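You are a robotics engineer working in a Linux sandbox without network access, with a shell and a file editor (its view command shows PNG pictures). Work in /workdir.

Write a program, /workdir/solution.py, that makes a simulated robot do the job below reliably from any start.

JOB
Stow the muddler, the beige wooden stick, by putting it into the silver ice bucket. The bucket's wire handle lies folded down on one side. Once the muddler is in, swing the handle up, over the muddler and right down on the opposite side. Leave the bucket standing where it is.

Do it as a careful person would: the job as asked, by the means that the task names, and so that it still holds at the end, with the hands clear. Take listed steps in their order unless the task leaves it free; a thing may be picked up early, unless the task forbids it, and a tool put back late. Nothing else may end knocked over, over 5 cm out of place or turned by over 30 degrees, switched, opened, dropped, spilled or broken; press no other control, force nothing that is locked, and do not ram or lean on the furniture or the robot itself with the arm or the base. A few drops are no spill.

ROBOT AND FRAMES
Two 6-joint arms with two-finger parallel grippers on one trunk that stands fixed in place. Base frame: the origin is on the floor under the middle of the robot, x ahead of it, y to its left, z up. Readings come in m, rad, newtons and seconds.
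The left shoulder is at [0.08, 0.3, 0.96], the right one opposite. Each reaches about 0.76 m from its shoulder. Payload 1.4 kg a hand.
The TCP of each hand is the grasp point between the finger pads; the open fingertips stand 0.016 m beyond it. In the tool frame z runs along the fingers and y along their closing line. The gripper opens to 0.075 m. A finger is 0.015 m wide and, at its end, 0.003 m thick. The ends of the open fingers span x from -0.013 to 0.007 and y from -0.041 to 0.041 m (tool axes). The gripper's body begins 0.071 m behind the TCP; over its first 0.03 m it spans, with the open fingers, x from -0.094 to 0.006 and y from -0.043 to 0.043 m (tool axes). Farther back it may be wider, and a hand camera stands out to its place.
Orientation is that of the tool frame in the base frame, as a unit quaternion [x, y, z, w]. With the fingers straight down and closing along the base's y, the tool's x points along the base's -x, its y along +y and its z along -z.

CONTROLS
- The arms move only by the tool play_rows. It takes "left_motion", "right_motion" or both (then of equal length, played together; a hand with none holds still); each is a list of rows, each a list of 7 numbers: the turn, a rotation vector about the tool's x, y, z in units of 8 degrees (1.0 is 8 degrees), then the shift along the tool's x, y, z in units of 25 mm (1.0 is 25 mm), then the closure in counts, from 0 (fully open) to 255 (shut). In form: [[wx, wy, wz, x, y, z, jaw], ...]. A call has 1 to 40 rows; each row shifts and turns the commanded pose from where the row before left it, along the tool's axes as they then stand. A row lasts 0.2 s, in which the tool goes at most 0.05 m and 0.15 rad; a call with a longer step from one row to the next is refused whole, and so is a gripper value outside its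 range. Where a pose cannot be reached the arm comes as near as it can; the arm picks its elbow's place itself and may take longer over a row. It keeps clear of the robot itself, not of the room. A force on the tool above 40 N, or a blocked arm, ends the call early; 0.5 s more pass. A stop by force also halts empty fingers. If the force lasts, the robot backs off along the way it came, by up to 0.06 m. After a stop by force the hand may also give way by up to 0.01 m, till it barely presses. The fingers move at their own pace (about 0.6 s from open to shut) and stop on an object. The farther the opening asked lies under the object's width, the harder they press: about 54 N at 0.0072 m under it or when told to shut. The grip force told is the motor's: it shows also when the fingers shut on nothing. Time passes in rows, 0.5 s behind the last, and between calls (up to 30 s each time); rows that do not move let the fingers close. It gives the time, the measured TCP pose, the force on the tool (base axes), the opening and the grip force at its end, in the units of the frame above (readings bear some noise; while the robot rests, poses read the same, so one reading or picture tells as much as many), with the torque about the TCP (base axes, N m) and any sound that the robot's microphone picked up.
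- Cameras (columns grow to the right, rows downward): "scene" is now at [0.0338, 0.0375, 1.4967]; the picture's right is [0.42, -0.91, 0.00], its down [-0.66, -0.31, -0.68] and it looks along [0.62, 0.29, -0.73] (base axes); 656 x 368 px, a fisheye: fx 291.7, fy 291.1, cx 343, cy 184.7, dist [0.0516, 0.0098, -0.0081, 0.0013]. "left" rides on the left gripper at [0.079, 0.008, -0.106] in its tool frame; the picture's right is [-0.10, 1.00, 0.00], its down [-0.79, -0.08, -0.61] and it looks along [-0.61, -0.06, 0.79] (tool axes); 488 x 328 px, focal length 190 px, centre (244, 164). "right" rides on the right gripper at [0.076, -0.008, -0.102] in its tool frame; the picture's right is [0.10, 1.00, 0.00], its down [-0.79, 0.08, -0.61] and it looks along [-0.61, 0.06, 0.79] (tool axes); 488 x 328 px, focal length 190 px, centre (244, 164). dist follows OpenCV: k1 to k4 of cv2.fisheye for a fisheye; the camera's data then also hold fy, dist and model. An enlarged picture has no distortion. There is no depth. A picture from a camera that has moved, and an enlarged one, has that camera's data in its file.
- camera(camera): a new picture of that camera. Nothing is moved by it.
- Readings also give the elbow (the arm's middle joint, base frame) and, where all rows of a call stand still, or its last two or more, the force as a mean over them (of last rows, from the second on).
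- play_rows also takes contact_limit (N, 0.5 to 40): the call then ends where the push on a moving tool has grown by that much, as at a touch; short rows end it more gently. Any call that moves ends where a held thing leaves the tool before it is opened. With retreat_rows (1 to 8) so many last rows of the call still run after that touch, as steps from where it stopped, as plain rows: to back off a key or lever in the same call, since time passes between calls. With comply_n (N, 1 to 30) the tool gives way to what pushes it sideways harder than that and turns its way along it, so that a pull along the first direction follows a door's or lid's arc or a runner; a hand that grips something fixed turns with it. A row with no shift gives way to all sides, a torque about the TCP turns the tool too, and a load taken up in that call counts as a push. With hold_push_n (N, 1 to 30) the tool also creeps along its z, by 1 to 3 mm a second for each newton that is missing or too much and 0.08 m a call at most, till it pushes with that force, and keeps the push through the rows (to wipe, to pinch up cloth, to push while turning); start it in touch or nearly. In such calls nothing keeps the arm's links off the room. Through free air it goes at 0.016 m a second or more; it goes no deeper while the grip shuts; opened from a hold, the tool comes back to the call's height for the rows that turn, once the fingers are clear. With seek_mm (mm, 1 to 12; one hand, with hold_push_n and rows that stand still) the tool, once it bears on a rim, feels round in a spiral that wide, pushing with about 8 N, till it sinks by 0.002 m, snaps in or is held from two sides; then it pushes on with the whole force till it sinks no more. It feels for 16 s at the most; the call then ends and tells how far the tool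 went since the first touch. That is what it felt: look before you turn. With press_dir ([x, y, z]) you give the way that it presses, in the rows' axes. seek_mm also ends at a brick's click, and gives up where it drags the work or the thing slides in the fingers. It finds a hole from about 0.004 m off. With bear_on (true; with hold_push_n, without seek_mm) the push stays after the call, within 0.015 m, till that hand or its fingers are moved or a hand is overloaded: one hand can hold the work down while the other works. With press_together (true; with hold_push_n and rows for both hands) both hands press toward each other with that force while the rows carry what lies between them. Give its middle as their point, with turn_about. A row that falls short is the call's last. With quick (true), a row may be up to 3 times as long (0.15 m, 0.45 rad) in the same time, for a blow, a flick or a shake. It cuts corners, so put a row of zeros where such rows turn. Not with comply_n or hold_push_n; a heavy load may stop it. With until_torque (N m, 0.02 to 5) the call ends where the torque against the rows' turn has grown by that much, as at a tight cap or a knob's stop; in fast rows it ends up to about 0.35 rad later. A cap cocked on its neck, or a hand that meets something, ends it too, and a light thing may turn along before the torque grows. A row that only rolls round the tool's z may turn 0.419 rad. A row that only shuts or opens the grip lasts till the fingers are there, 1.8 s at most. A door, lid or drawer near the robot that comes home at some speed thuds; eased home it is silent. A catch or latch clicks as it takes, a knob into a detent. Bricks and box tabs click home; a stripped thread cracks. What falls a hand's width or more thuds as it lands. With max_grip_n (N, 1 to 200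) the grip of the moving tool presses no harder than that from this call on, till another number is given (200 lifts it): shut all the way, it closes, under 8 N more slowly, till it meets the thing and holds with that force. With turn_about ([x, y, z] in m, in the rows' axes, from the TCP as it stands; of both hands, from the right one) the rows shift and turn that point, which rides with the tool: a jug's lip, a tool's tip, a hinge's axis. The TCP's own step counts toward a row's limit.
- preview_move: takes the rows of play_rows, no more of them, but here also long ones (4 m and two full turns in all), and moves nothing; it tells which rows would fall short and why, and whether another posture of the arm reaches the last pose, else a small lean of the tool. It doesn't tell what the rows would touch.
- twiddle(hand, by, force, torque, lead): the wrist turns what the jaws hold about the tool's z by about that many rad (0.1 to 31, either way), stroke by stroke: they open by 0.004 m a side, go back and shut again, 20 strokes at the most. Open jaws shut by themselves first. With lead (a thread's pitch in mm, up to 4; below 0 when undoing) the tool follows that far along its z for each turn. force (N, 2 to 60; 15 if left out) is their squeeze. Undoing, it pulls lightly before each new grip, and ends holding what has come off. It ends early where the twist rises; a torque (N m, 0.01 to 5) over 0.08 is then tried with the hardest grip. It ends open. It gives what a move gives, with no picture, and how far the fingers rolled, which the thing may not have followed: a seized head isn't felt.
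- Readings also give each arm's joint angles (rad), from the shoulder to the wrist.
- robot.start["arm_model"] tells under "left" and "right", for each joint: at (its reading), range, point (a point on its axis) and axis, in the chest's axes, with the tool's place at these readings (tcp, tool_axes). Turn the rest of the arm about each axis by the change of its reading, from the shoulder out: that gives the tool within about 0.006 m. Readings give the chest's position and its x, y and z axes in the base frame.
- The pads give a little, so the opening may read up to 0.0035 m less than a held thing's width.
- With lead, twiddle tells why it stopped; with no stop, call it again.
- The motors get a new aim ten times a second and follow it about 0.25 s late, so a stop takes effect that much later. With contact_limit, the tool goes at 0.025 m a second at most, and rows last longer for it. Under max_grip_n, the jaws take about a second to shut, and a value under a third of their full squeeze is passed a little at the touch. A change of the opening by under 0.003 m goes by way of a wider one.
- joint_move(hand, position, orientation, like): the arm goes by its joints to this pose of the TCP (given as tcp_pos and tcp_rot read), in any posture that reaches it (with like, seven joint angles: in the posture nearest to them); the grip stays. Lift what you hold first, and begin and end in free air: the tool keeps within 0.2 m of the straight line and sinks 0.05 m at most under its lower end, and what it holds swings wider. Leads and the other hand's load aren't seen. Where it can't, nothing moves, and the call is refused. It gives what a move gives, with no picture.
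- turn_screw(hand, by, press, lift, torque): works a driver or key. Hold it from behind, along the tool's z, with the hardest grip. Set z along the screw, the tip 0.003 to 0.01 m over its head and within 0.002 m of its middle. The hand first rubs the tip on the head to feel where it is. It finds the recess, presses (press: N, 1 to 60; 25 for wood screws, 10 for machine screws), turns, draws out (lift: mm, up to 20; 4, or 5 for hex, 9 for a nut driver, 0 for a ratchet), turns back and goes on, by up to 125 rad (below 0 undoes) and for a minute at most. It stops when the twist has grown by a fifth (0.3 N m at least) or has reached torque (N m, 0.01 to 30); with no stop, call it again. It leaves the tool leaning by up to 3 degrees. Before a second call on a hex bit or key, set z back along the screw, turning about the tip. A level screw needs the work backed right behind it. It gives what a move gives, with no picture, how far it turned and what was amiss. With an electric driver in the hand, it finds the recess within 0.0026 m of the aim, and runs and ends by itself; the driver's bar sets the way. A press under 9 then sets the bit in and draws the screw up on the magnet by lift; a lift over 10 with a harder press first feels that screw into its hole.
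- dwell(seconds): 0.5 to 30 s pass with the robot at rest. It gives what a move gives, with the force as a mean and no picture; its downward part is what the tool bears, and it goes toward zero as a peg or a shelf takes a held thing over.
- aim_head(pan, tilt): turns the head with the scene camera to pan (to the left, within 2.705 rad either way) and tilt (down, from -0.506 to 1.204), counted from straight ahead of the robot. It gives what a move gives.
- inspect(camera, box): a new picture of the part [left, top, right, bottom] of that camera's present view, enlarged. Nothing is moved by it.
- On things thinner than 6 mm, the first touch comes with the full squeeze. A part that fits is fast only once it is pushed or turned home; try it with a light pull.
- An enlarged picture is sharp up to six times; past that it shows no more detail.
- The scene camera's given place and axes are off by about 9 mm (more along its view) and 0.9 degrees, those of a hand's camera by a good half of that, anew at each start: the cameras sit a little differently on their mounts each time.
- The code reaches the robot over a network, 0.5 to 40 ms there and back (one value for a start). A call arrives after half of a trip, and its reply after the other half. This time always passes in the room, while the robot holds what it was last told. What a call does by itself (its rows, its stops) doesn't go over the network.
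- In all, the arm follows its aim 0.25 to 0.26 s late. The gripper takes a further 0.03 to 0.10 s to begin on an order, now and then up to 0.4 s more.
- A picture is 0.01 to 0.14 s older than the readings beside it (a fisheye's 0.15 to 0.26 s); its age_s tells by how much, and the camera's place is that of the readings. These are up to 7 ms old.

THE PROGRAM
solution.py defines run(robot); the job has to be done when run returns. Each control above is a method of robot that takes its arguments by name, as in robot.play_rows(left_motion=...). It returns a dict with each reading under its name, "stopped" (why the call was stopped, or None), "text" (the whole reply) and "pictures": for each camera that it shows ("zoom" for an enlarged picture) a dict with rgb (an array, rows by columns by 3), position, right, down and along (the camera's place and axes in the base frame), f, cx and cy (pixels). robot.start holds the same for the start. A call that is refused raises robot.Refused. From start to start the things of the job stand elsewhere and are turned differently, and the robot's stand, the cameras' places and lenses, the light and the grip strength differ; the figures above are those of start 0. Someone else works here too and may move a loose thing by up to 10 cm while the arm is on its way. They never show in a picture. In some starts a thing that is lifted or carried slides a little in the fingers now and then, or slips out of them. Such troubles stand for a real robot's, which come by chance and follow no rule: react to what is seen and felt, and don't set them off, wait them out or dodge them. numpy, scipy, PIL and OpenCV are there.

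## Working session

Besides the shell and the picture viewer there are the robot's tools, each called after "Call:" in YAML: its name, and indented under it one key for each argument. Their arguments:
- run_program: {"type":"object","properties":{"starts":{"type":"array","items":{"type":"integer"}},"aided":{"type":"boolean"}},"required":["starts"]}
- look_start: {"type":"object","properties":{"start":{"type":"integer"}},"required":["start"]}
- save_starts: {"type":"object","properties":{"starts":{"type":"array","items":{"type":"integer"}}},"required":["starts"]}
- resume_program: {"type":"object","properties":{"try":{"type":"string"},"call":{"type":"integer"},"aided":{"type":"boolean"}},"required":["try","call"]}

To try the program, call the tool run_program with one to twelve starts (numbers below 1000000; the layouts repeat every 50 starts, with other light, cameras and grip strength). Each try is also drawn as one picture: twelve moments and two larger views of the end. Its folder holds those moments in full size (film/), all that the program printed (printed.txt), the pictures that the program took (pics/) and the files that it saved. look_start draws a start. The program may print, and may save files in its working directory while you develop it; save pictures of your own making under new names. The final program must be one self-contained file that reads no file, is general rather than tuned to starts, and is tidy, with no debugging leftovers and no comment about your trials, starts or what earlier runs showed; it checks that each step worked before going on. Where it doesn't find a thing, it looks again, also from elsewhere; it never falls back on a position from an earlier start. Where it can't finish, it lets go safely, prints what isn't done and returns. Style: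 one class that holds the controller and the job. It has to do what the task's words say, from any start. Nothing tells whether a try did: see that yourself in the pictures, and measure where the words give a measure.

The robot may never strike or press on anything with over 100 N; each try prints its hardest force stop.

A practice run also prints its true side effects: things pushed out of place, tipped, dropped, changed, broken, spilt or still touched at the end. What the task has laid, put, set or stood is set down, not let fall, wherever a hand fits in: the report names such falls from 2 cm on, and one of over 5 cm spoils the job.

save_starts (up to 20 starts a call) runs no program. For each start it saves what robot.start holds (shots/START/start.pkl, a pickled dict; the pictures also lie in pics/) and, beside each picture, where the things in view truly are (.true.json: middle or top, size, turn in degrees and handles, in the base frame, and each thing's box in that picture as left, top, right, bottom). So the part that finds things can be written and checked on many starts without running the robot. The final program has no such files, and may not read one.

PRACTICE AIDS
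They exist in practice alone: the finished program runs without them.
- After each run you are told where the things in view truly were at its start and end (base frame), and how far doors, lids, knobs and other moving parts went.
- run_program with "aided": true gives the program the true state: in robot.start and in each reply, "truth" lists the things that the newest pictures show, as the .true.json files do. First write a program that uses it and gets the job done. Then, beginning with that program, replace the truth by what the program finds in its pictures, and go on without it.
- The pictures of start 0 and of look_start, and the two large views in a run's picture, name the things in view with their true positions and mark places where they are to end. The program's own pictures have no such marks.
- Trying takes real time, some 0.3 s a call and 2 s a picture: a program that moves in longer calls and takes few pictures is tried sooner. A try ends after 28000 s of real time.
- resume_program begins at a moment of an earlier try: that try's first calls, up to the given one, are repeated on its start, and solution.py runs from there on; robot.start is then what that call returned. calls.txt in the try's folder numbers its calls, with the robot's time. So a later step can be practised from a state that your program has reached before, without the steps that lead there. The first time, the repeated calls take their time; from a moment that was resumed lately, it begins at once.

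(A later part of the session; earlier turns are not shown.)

```bash
cd /workdir; ls; cat kin.py; cat exp.py
```

```text
exp.py
kin.py
mont.py
pics
plan.py
plan2.py
runs
shots
solution.py
start0
summ.py
import numpy as np, cv2
from scipy.spatial.transform import Rotation as Rot
UPPER,FORE,WRIST,HAND,OFFSET,BEND=0.264,0.2523,0.074,0.1663,0.044,np.radians(13.76)
LOW=np.array([-2.5,-1.536,0.035,-1.536,-1.536,-2.059]); HIGH=np.array([2.5,2.059,3.054,1.536,1.536,2.059])
SIDE={'left':1,'right':-1}
UP=np.array([0,0,1.])
def unit(v): v=np.asarray(v,float); return v/np.linalg.norm(v,axis=-1,keepdims=True)
def dot(a,b): return np.sum(a*b,axis=-1)
def ik(hand,p,R):
    """joints (...,6), and reach slack"""
    p=np.asarray(p,float); x,z=R[...,0],R[...,2]
    w=p-HAND*z-OFFSET*x-np.array([0.06,0.3*SIDE[hand],0.96])
    a=np.arctan2(w[...,1],w[...,0])
    o=np.zeros_like(a)
    f=np.stack([np.cos(a),np.sin(a),o],-1); n=np.stack([-np.sin(a),np.cos(a),o],-1)
    b=np.arcsin(np.clip(dot(z,n),-1,1)); pit=np.arctan2(dot(z,f),z[...,2]); pit=np.where(pit<-np.pi/2,pit+2*np.pi,pit)
    u=dot(w,f)-0.02-WRIST*np.sin(pit); v=w[...,2]-WRIST*np.cos(pit)
    d=np.hypot(u,v)
    e=np.arccos(np.clip((d*d-UPPER**2-FORE**2)/(2*UPPER*FORE),-1,1))
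    s=np.arctan2(u,v)-np.arctan2(FORE*np.sin(e),UPPER+FORE*np.cos(e))
    x0=f*np.cos(pit)[...,None]-UP*np.sin(pit)[...,None]
    r=np.arctan2(dot(np.cross(x0,x),z),dot(x0,x))
    return np.stack([a,s,e+BEND,pit-s-e-BEND,b,r],-1),UPPER+FORE-d
def fk(hand,q):
    q=np.asarray(q,float); a,s,e,w,b,r=np.moveaxis(q,-1,0); o=np.zeros_like(a)
    f=np.stack([np.cos(a),np.sin(a),o],-1); n=np.stack([-np.sin(a),np.cos(a),o],-1)
    D=lambda t: f*np.sin(t)[...,None]+UP*np.cos(t)[...,None]
    S=np.array([0.06,0.3*SIDE[hand],0.96])+0.02*f
    E=S+UPPER*D(s); P=E+FORE*D(s+e-BEND); pit=s+e+w; W=P+WRIST*D(pit)
    z=D(pit)*np.cos(b)[...,None]+n*np.sin(b)[...,None]
    x0=D(pit+np.pi/2); x=x0*np.cos(r)[...,None]+np.cross(z,x0)*np.sin(r)[...,None]
    return W+HAND*z+OFFSET*x,np.stack([x,np.cross(z,x),z],-1),np.stack([S,E,P,W],-2)
def myq(hand,j):
    k=-SIDE[hand]
    return np.array([k*j[0],j[1],j[3],j[4],-k*(j[5]-np.pi/2),k*j[6]])
def frame(yaw,pitch,roll):
    """pitch below horizontal, degrees"""
    y,p,r=np.broadcast_arrays(*[np.radians(np.asarray(v,float)) for v in (yaw,pitch,roll)])
    z=np.stack([np.cos(y)*np.cos(p),np.sin(y)*np.cos(p),-np.sin(p)],-1)
    x0=np.stack([-np.cos(y)*np.sin(p),-np.sin(y)*np.sin(p),-np.cos(p)],-1)
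    x=x0*np.cos(r)[...,None]+np.cross(z,x0)*np.sin(r)[...,None]
    return np.stack([x,np.cross(z,x),z],-1)
def margin(hand,p,R):
    q,sl=ik(hand,p,R)
    return np.minimum(np.minimum(q-LOW,HIGH-q).min(-1),sl*10)
def rows_between(poses,jaw):
    rows=[]
    for (p0,R0),(p1,R1) in zip(poses[:-1],poses[1:]):
        rows.append([*(Rot.from_matrix(R0.T@R1).as_rotvec()/np.radians(8)),*(R0.T@(p1-p0)/0.025),jaw])
    return [[float(v) for v in r] for r in rows]
def line(p0,R0,p1,R1,step=0.03,turn=0.12):
    rv=Rot.from_matrix(R0.T@R1).as_rotvec()
    n=max(1,int(np.ceil(max(np.linalg.norm(p1-p0)/step,np.linalg.norm(rv)/turn))))
    return [(p0+(p1-p0)*t,R0@Rot.from_rotvec(rv*t).as_matrix()) for t in np.linspace(0,1,n+1)]
def proj(p,P):
    v=np.array(P)-p['position']; x,y,z=v@p['right'],v@p['down'],v@p['along']
    if 'dist' not in p: return np.stack([p['cx']+p['f']*x/z,p['cy']+p['f']*y/z],-1)
    r=np.hypot(x,y); th=np.arctan2(r,z); k=p['dist']
    td=th*(1+k[0]*th**2+k[1]*th**4+k[2]*th**6+k[3]*th**8)
    return np.stack([p['cx']+p['f']*td*x/r,p['cy']+p['fy']*td*y/r],-1)
def pose(r,h): return np.array(r[h+'_tcp_pos']),Rot.from_quat(r[h+'_tcp_rot']).as_matrix()
np.set_printoptions(precision=4,suppress=True,linewidth=200)
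import pickle
LOG=open('log.txt','w')
def log(*a): print(*a,file=LOG,flush=True)
class X:
    def __init__(s,robot):
        s.robot=robot; s.r=robot.start; s.c={h:pose(s.r,h) for h in SIDE}; s.T={}; s.jaw={'left':0,'right':0}; s.shots=[]
    def see(s,cam='scene'):
        r=s.robot.camera(camera=cam); s.T.update({t['name']:t for t in r['truth']}); s.p=r['pictures'][cam]; s.last=r['truth']; return s.p
    def play(s,h,poses,jaw=None,**k):
        if jaw is not None: s.jaw[h]=jaw
        rows=rows_between([s.c[h]]+list(poses),s.jaw[h])
        for i in range(0,len(rows),40):
            s.r=s.robot.play_rows(**{h+'_motion':rows[i:i+40]},**k)
            if s.r['stopped']: log('STOP',s.r['stopped'])
        for l in s.r['text'].split('\n'):
            if 'reach' in l or 'sound' in l or 'heard' in l: log(l)
        s.c[h]=poses[-1]
    def go(s,h,p,R,jaw=None):
        q0=ik(h,*s.c[h])[0]; q1=ik(h,np.array(p),R)[0]
        n=int(np.abs(q1-q0).max()/0.06)+2
        P,RR,_=fk(h,q0+np.linspace(0,1,n)[:,None]*(q1-q0)); s.play(h,list(zip(P[1:],RR[1:])),jaw)
    def lin(s,h,p,R=None,jaw=None,step=0.02,**k):
        s.play(h,line(*s.c[h],np.array(p,float),s.c[h][1] if R is None else R,step)[1:],jaw,**k)
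    def zoom(s,P,w,cam='scene'):
        p=s.p if cam=='scene' else s.see(cam)
        u,v=proj(p,P); w=w*p['f']/np.linalg.norm(P-p['position']); H,W=p['rgb'].shape[:2]
        r=s.robot.inspect(camera=cam,box=[int(max(u-w,0)),int(max(v-w,0)),int(min(u+w,W)),int(min(v+w,H))]); s.T.update({t['name']:t for t in r['truth']})
        return r['pictures']['zoom']
```

```bash
cd /workdir; cat plan.py; cat plan2.py; cat summ.py; cat mont.py; tail -n 60 solution.py; ls runs; ls runs/013_start1
```

```text
from kin import *
import json
def truth(s):
    T={}
    for c in ['left','right','scene']:
        for t in json.load(open(f'shots/{s}/pics/000_{c}.true.json'))['things']: T[t['name']]=t
    return T
def hand_points(gap):
    g=gap/2; pts=[]
    for z,xl,th in ((0.004,-0.018,0.006),(-0.012,-0.03,0.01),(-0.033,-0.052,0.015),(-0.056,-0.094,0.02),(-0.07,-0.094,0.02)):
        for x in np.linspace(xl,0.006,int((0.006-xl)/0.025)+2):
            pts+= [(x,s*(g+th),z) for s in (-1,1)]
    pts+=[(x,y,z) for x in (-0.094,-0.06,-0.027,0.006) for y in (-0.044,0,0.044) for z in (-0.075,-0.095)]
    pts+=[(-0.044+0.03*np.cos(a),0.03*np.sin(a),z) for a in np.arange(6)*np.pi/3 for z in (-0.12,-0.15,-0.18)]
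    pts+=[(x,0,-0.113) for x in (0.015,0.035,0.055)]
    pts+=[(0.086+dx,y,-0.115+dz) for dx,dz in ((0.016,0),(-0.016,0),(0,0.016),(0,-0.016)) for y in (-0.018,0.018)]
    return np.array(pts)
def seg_dist(P,A,B):
    d=B-A; t=np.clip(dot(P-A,d)/dot(d,d),0,1); return np.linalg.norm(P-A-t[...,None]*d,axis=-1)
def bucket_dist(P,B):
    r=np.hypot(P[...,0]-B[0],P[...,1]-B[1]); z=P[...,2]-B[2]
    t=np.clip(((r-0.072)*0.018+z*0.186)/(0.018**2+0.186**2),0,1)
    return np.hypot(r-0.072-0.018*t,z-0.186*t)-0.004
def arm_points(hand,q):
    J=fk(hand,q)[2]; E,P,W=J[...,1,:],J[...,2,:],J[...,3,:]
    return np.stack([W,P]+[P+(E-P)*t for t in (0.2,0.4,0.6)],-2)
RW=0.101
def swing_frames(C,e,th,al,psi,gam,flip):
    a=np.cross(UP,e); c=lambda v: np.cos(v)[...,None]; s=lambda v: np.sin(v)[...,None]
    th,al,psi,gam=np.broadcast_arrays(*[np.radians(v) for v in (th,al,psi,gam)])
    u=s(th)*e+c(th)*UP; b=-c(th)*e+s(th)*UP; m=c(al)*a+s(al)*u; t=-s(al)*a+c(al)*u
    f=-m*c(psi)-b*s(psi); y=flip*(b*c(psi)-m*s(psi)); z=f*c(gam)+t*s(gam)
    return C+RW*m,np.stack([np.cross(y,z),y,z],-1),u
THETA=np.array([93,80,67,55,43,30,15,0,-15,-30,-42,-52,-60,-68])
PSI=np.arange(-140,61,10.); GAM=np.arange(-60,61,12.)
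def plan_swing(B,e,verbose=False):
    C=B+[0,0,0.17]; a=np.cross(UP,e); out=[]
    psi,gam=[v.ravel() for v in np.meshgrid(PSI,GAM,indexing='ij')]
    near=(np.abs(psi[:,None]-psi)<=20)&(np.abs(gam[:,None]-gam)<=12)
    for hand in SIDE:
      for al in (30,45,60,75,90,105,120,135,150):
        for flip in (1,-1):
            cost=None; back=[]; Q=[]
            for k,th in enumerate(THETA):
                W,R,u=swing_frames(C,e,th,al,psi,gam,flip)
                gap=np.interp(th,[43,80],[0.012,0.06]); depth=np.interp(th,[55,80],[0.014,0.004])
                g=np.array([-0.004,-flip*(gap/2-0.002)*(th>45),0.016-depth])
                p=W-R@g; q,slack=ik(hand,p,R)
                mg=np.minimum(np.minimum(q-LOW,HIGH-q).min(-1),slack*8)
                ok=mg>0.08
                if th>40: ok&=(psi>=-20)&(psi<=50)
                if th>70: ok&=(psi>=-10)&(np.abs(gam)<=48)
                if cost is not None: ok&=(near&np.isfinite(cost)).any(1)
                i=np.flatnonzero(ok); c=np.full(len(psi),np.inf)
                if len(i)==0: break
                hp=hand_points(gap); P=p[i,None]+np.einsum('nij,kj->nki',R[i],hp)
                room=np.clip((0.016-hp[:,2])*0.12,0,0.012)
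                cl=(bucket_dist(P,B)-room).min(1)
                cl=np.minimum(cl,bucket_dist(arm_points(hand,q[i]),B).min(1)-0.05)
                d=P[:,hp[:,2]<-0.03]-C; x=d@a; y=np.maximum(d@u[0],0); rr=np.hypot(x,y)+1e-9
                wire=np.linalg.norm(d-RW*(x[...,None]*a+y[...,None]*u[0])/rr[...,None],axis=-1).min(1)-0.012
                cl=np.minimum(cl,wire)
                c[i]=np.where(cl>0,0.03/mg[i]+0.3*np.exp(-cl/0.004)+(th>70)*((gam[i]/30)**2+((psi[i]-20)/40)**2)*0.6,np.inf)
                if cost is not None:
                    step=((q[i,None]-Q[-1][None])**2).sum(-1)
                    tot=np.where(near[i]&(step<0.35),cost+2*step,np.inf); b=np.zeros(len(psi),int); b[i]=tot.argmin(1); c[i]+=tot.min(1); back.append(b)
                if not np.isfinite(c).any(): break
                cost=c; Q.append(q)
                if th<=-30:
                    j=[cost.argmin()]
                    for b in back[::-1]: j.append(b[j[-1]])
                    j=j[::-1]
                    out.append((cost.min()+0.25*(th+68)+6*(1/np.sin(np.radians(al))-1),hand,al,flip,th,psi[j],gam[j],np.array([Q[n][m] for n,m in enumerate(j)])))
    out.sort(key=lambda o:o[0]); return out
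if __name__=='__main__':
    import time
    np.set_printoptions(precision=2,suppress=True,linewidth=200)
    for s in range(40):
        T=truth(s); b=T['ice bucket']; B=np.array([*b['centre'][:2],0.82]); az=np.radians(b['yaw']-90); e=np.array([np.cos(az),np.sin(az),0])
        t=time.time(); o=plan_swing(B,e)
        print(s,B[:2],(b['yaw']+90)%360-180,'%.1fs'%(time.time()-t),*( ['%.1f'%o[0][0],*o[0][1:5],o[0][5][[0,4,7,-1]],o[0][6][[0,4,7,-1]],np.ptp(o[0][7],axis=0)] if o else ['NONE']))
from plan import *
def stick_frames(d,ref,spin,sig,flip):
    """d: toward foot; ref: unit, perpendicular to d; tool z = cos sig d + sin sig (ref spun about d)"""
    c=lambda v: np.cos(np.radians(v))[...,None]; s=lambda v: np.sin(np.radians(v))[...,None]
    n=ref*c(spin)+np.cross(d,ref)*s(spin); z=d*c(sig)+n*s(sig); x=np.asarray(flip)[...,None]*(d*s(sig)-n*c(sig))
    return np.stack([x,np.cross(z,x),z],-1)
def mg_(hand,p,R):
    q,slack=ik(hand,p,R); return q,np.minimum(np.minimum(q-LOW,HIGH-q).min(-1),slack*8)
def clear(hand,p,R,q,B,gap,table=True):
    hp=hand_points(gap); P=p[:,None]+np.einsum('nij,kj->nki',R,hp); room=np.clip((0.016-hp[:,2])*0.12,0,0.012)
    cl=np.minimum((bucket_dist(P,B)-room).min(1),bucket_dist(arm_points(hand,q),B).min(1)-0.05)
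    return np.minimum(cl,(P[...,2]-B[2]-room).min(1))
def places(hand,B,sig,flip,lam=35,G=0.185):
    phi,om=[v.ravel() for v in np.meshgrid(np.arange(0,360,15.),np.arange(0,360,15.))]
    f=np.stack([np.cos(np.radians(phi)),np.sin(np.radians(phi)),0*phi],-1); l=np.radians(lam)
    d=f*np.sin(l)-UP*np.cos(l); ref=-f*np.cos(l)-UP*np.sin(l)
    R=stick_frames(d,ref,om,sig+0*om,flip); p=B+f*0.046+UP*0.036-G*d
    q,mg=mg_(hand,p,R); q2,mg2=mg_(hand,p+UP*0.06,R); q3,mg3=mg_(hand,p+UP*0.18,R)
    i=np.flatnonzero(np.minimum(mg,mg2)>0.08)
    if not len(i): return []
    cl=clear(hand,p[i],R[i],q[i],B,0.04)
    return [(round(c,3),phi[j],om[j],round(mg[j],2),round(mg3[j],2),q[j]) for j,c in zip(i,cl) if c>0]
def picks(hand,B,M,yaw,sig,flip):
    out=[]
    for end in (0,180):
        a=np.radians(yaw+end); d=np.array([np.cos(a),np.sin(a),0]); rho=np.arange(-30,31,5.)
        R=stick_frames(d,-UP,rho,sig+0*rho,flip); p=np.tile(M-d*0.082+UP*0.006,(len(rho),1))
        q,mg=mg_(hand,p,R); q2,mg2=mg_(hand,p+UP*0.04,R); i=np.flatnonzero(np.minimum(mg,mg2)>0.08)
        if len(i):
            cl=clear(hand,p[i]+UP*0.015,R[i],q[i],B+UP*0,0.05)
            out+=[(abs(rho[j]),end) for j,c in zip(i,cl) if c>0.0]
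    return sorted(out)
if __name__=='__main__':
  np.set_printoptions(precision=2,suppress=True,linewidth=200)
  for s in range(40):
    T=truth(s); b=T['ice bucket']; B=np.array([*b['centre'][:2],0.82]); m=T['muddler']; M=np.array(m['centre'])
    txt=''
    for hand in ('right','left'):
      for flip in (1,-1):
        for sig in (45,60,75,90,105,120):
            pk=picks(hand,B,M,m['yaw'],sig,flip); pl=places(hand,B,sig,flip)
            if pk and pl: txt+=f' {hand[0]}{flip*sig}:rho{pk[0][0]:.0f},n{len(pl)},{sum(p[4]>0.08 for p in pl)}'
    print(s,B[:2],M[:2],m['yaw']%180,txt)
  for s in (0,16,26,34):
    T=truth(s); b=T['ice bucket']; B=np.array([*b['centre'][:2],0.82]); print(B)
    for hand in ('right','left'):
      print(hand,[(flip*sig,len(pl),sum(p[4]>0.08 for p in pl)) for flip in (1,-1) for sig in (15,30,45,60,75,90,105,120) for pl in [places(hand,B,sig,flip)] if pl])
import json,pickle,sys
for s in range(40):
    T={}
    for c in ['left','right','scene']:
        for t in json.load(open(f'shots/{s}/pics/000_{c}.true.json'))['things']: T[t['name']]=t
    d=pickle.load(open(f'shots/{s}/start.pkl','rb'))
    m=T.get('muddler');b=T.get('ice bucket');h=T.get('ice bucket handle')
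    print(s,'M',m and (m['centre'],m['size'],m['yaw'],m['handles']),'B',b and (b['centre'],b['size'],b['yaw'],b['foot_top_z']),'H',h and (h['handles'],h['axis'],h['pivot'][2],h['now'],h['shut_open']),d['head pan, tilt'])
import sys,glob
from PIL import Image,ImageDraw
out=sys.argv[1]; cols=int(sys.argv[2]); w=int(sys.argv[3]); fs=sys.argv[4:]
ims=[Image.open(f).convert('RGB') for f in fs]
ims=[i.resize((w,int(i.height*w/i.width)),Image.LANCZOS) for i in ims]
h=max(i.height for i in ims)
W=Image.new('RGB',(w*cols,h*((len(ims)+cols-1)//cols)))
for k,(i,f) in enumerate(zip(ims,fs)):
    ImageDraw.Draw(i).text((3,3),'/'.join(f.split('/')[-3:]).replace('/pics','').replace('.png',''),fill=(255,0,255)); W.paste(i,(k%cols*w,k//cols*h))
W.save(out)
    return [(p0+(p1-p0)*t,R0@Rot.from_rotvec(rv*t).as_matrix()) for t in np.linspace(0,1,n+1)]
def proj(p,P):
    v=np.array(P)-p['position']; x,y,z=v@p['right'],v@p['down'],v@p['along']
    if 'dist' not in p: return np.stack([p['cx']+p['f']*x/z,p['cy']+p['f']*y/z],-1)
    r=np.hypot(x,y); th=np.arctan2(r,z); k=p['dist']
    td=th*(1+k[0]*th**2+k[1]*th**4+k[2]*th**6+k[3]*th**8)
    return np.stack([p['cx']+p['f']*td*x/r,p['cy']+p['fy']*td*y/r],-1)
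def pose(r,h): return np.array(r[h+'_tcp_pos']),Rot.from_quat(r[h+'_tcp_rot']).as_matrix()
np.set_printoptions(precision=4,suppress=True,linewidth=200)
import pickle
LOG=open('log.txt','w')
def log(*a): print(*a,file=LOG,flush=True)
class X:
    def __init__(s,robot):
        s.robot=robot; s.r=robot.start; s.c={h:pose(s.r,h) for h in SIDE}; s.T={}; s.jaw={'left':0,'right':0}; s.shots=[]
    def see(s,cam='scene'):
        r=s.robot.camera(camera=cam); s.T.update({t['name']:t for t in r['truth']}); s.p=r['pictures'][cam]; s.last=r['truth']; return s.p
    def play(s,h,poses,jaw=None,**k):
        if jaw is not None: s.jaw[h]=jaw
        rows=rows_between([s.c[h]]+list(poses),s.jaw[h])
        for i in range(0,len(rows),40):
            s.r=s.robot.play_rows(**{h+'_motion':rows[i:i+40]},**k)
            if s.r['stopped']: log('STOP',s.r['stopped'])
        for l in s.r['text'].split('\n'):
            if 'reach' in l or 'sound' in l or 'heard' in l: log(l)
        s.c[h]=poses[-1]
    def go(s,h,p,R,jaw=None):
        q0=ik(h,*s.c[h])[0]; q1=ik(h,np.array(p),R)[0]
        n=int(np.abs(q1-q0).max()/0.06)+2
        P,RR,_=fk(h,q0+np.linspace(0,1,n)[:,None]*(q1-q0)); s.play(h,list(zip(P[1:],RR[1:])),jaw)
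    def lin(s,h,p,R=None,jaw=None,step=0.02,**k):
        s.play(h,line(*s.c[h],np.array(p,float),s.c[h][1] if R is None else R,step)[1:],jaw,**k)
    def zoom(s,P,w,cam='scene'):
        p=s.p if cam=='scene' else s.see(cam)
        u,v=proj(p,P); w=w*p['f']/np.linalg.norm(P-p['position']); H,W=p['rgb'].shape[:2]
        r=s.robot.inspect(camera=cam,box=[int(max(u-w,0)),int(max(v-w,0)),int(min(u+w,W)),int(min(v+w,H))]); s.T.update({t['name']:t for t in r['truth']})
        return r['pictures']['zoom']
def run(robot):
    x=X(robot); robot.aim_head(pan=0.0,tilt=0.85); sp=x.see()
    B=np.array(x.T['ice bucket']['centre']); top=B+[0,0,0.095]; data=[]
    rng=np.random.default_rng(int(B[0]*1e3+B[1]*1e6)%10000)
    x.go('left',[0.30,0.36,1.0],frame(0,55,0)); x.go('right',[0.28,-0.42,1.0],frame(-20,55,0)); x.go('left',[0.34,0.46,1.1],frame(20,30,0))
    sp=x.see(); T0=dict(x.T)
    data.append(dict(kind='scene',pic=sp)); data.append(dict(kind='bucket',pic=x.zoom(B+[0,0,0.03],0.165))); data.append(dict(kind='muddler',pic=x.zoom(np.array(x.T['muddler']['centre']),0.14)))
    for h,n in (('left',9),('right',3)):
        x.go(h,[0.42,0.3*SIDE[h],1.2],frame(0,10,0))
        N=200000
        q=rng.uniform([-1.0,-0.8,0.5,-1.3,-1.2,-1.95],[1.0,1.3,2.5,1.4,1.2,1.95],(N,6))
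        P,R,J=fk(h,q); C=P+R@np.array([0.079,0.008*SIDE[h],-0.106])
        v=np.einsum('nji,nj->ni',R,top-C); al=v@[-0.61,0,0.79]; u=v@[0,1,0]/al; w=v@[-0.79,0,-0.61]/al
        dist=np.linalg.norm(v,axis=1)
        ok=(al>0.1)&(P[:,2]>1.08)&(C[:,2]>1.09)&(J[:,3,2]>1.12)&(np.abs(u)<0.75)&(w>-0.6)&(w<-0.15)&(dist>0.2)&(dist<0.34)&(P[:,1]*SIDE[h]>-0.12)&(R[:,2,2]<0.05)&(R[:,0,2]>0.2)
        idx=rng.choice(np.flatnonzero(ok),n); idx=idx[np.argsort(q[idx,5])]
        for k,i in enumerate(idx):
            hi=P[i]+UP*0.04
            x.go(h,P[i],R[i],[0,100,255][k%3]) 
            p=x.see(h)
            data.append(dict(kind=h,pic=p,r={k:v for k,v in x.r.items() if k not in('pictures','truth','text')},cmd=q[i],T=dict(x.T)))
        x.go(h,[0.40,0.4*SIDE[h],1.2],frame(0,10,0))
    pickle.dump(dict(T=T0,data=data),open('data.pkl','wb'))
003_start0
004_start0
005_start4
006_start4
007_start4
008_start4
009_start0
010_start10
011_start10
012_start10
013_start1
013_start15
013_start25
013_start3
013_start31
013_start7
calls.txt
data.pkl
film
film.png
log.txt
pics
printed.txt
solution.py
```

```bash
cd /workdir; cat > look13.py <<'E'
import pickle,sys,numpy as np,cv2
from PIL import Image
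s=sys.argv[1]
D=pickle.load(open(f'runs/013_start{s}/data.pkl','rb'))
ims=[d['pic']['rgb'] for d in D['data'] if d['kind'] in('left','right')]
Image.fromarray(np.vstack([np.hstack(ims[i*4:i*4+4]) for i in range(3)])).save('pics/a.png')
print(D['T']['ice bucket'],D['T']['ice bucket handle'],D['T']['muddler'])
print({k:v for k,v in D['data'][3]['pic'].items() if k!='rgb'})
print(D['data'][3]['r'])
E
python3 look13.py 1
cat > look13b.py <<'E'
import pickle,sys,numpy as np,cv2
from PIL import Image
ims=[]
for s in (1,3,7,15,25,31):
    D=pickle.load(open(f'runs/013_start{s}/data.pkl','rb'))
    ims.append(cv2.resize(D['data'][1]['pic']['rgb'],(600,600)))
Image.fromarray(np.vstack([np.hstack(ims[i*3:i*3+3]) for i in range(2)])).save('pics/b.png')
E
python3 look13b.py
```

```text
{'name': 'ice bucket', 'centre': [0.605, 0.106, 0.915], 'size': [0.19, 0.187, 0.19], 'yaw': -87.0, 'tilt': 0, 'foot_top_z': [0.82, 1.01]} {'name': 'ice bucket handle', 'centre': [0.541, 0.104, 0.987], 'handles': [[0.504, 0.101, 0.985]], 'moves': 'turns', 'axis': [0.05, -1.0, 0.0], 'pivot': [0.605, 0.106, 0.99], 'now': 93.0, 'shut_open': [93.0, -93.0]} {'name': 'muddler', 'centre': [0.594, -0.121, 0.834], 'size': [0.205, 0.028, 0.028], 'yaw': -5.0, 'tilt': 0, 'foot_top_z': [0.82, 0.848], 'handles': [[0.553, -0.117, 0.832]]}
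{'position': array([0.4005, 0.2139, 1.113 ]), 'right': array([ 0.4546,  0.3734, -0.8087]), 'down': array([0.1887, 0.847 , 0.4971]), 'along': array([ 0.8704, -0.3786,  0.3146]), 'f': 189.7, 'cx': 244.0, 'cy': 164.0, 'age_s': 0.125}
{'stopped': None, 't': 17.9, 'left_tcp_pos': [0.5146, 0.1617, 1.1538], 'left_tcp_rot': [-0.029, 0.726, -0.578, 0.37], 'left_force': [-1.6, 0.5, 1.8], 'left_torque': [0.06, 0.05, 0.06], 'left_finger_gap': 0.0749, 'left_gripper_force': 0.0, 'left_joint angles': [-0.047, 0.18, 0.0, 1.735, -0.237, 0.565, 0.951], 'left_elbow': [0.1269, 0.3033, 1.2217], 'right_tcp_pos': [0.2784, -0.4196, 0.9997], 'right_tcp_rot': [0.168, 0.94, -0.052, 0.292], 'right_force': [1.1, 1.1, 1.3], 'right_torque': [0.02, 0.05, -0.07], 'right_finger_gap': 0.0749, 'right_gripper_force': 0.1, 'right_joint angles': [-0.545, -0.473, 0.0, 2.171, 0.848, 1.463, -0.159], 'right_elbow': [-0.0243, -0.248, 1.1922], "left joints allow a turn about the tool's z of": [2.967, -1.047], 'chest position': [-0.0001, -0.0001, 0.96], 'chest axes': [[1.0, 0.0, 0.0], [0.0, 1.0, 0.0], [0.0, 0.0, 1.0]], 'head pan, tilt': [-0.002, 0.848]}
```

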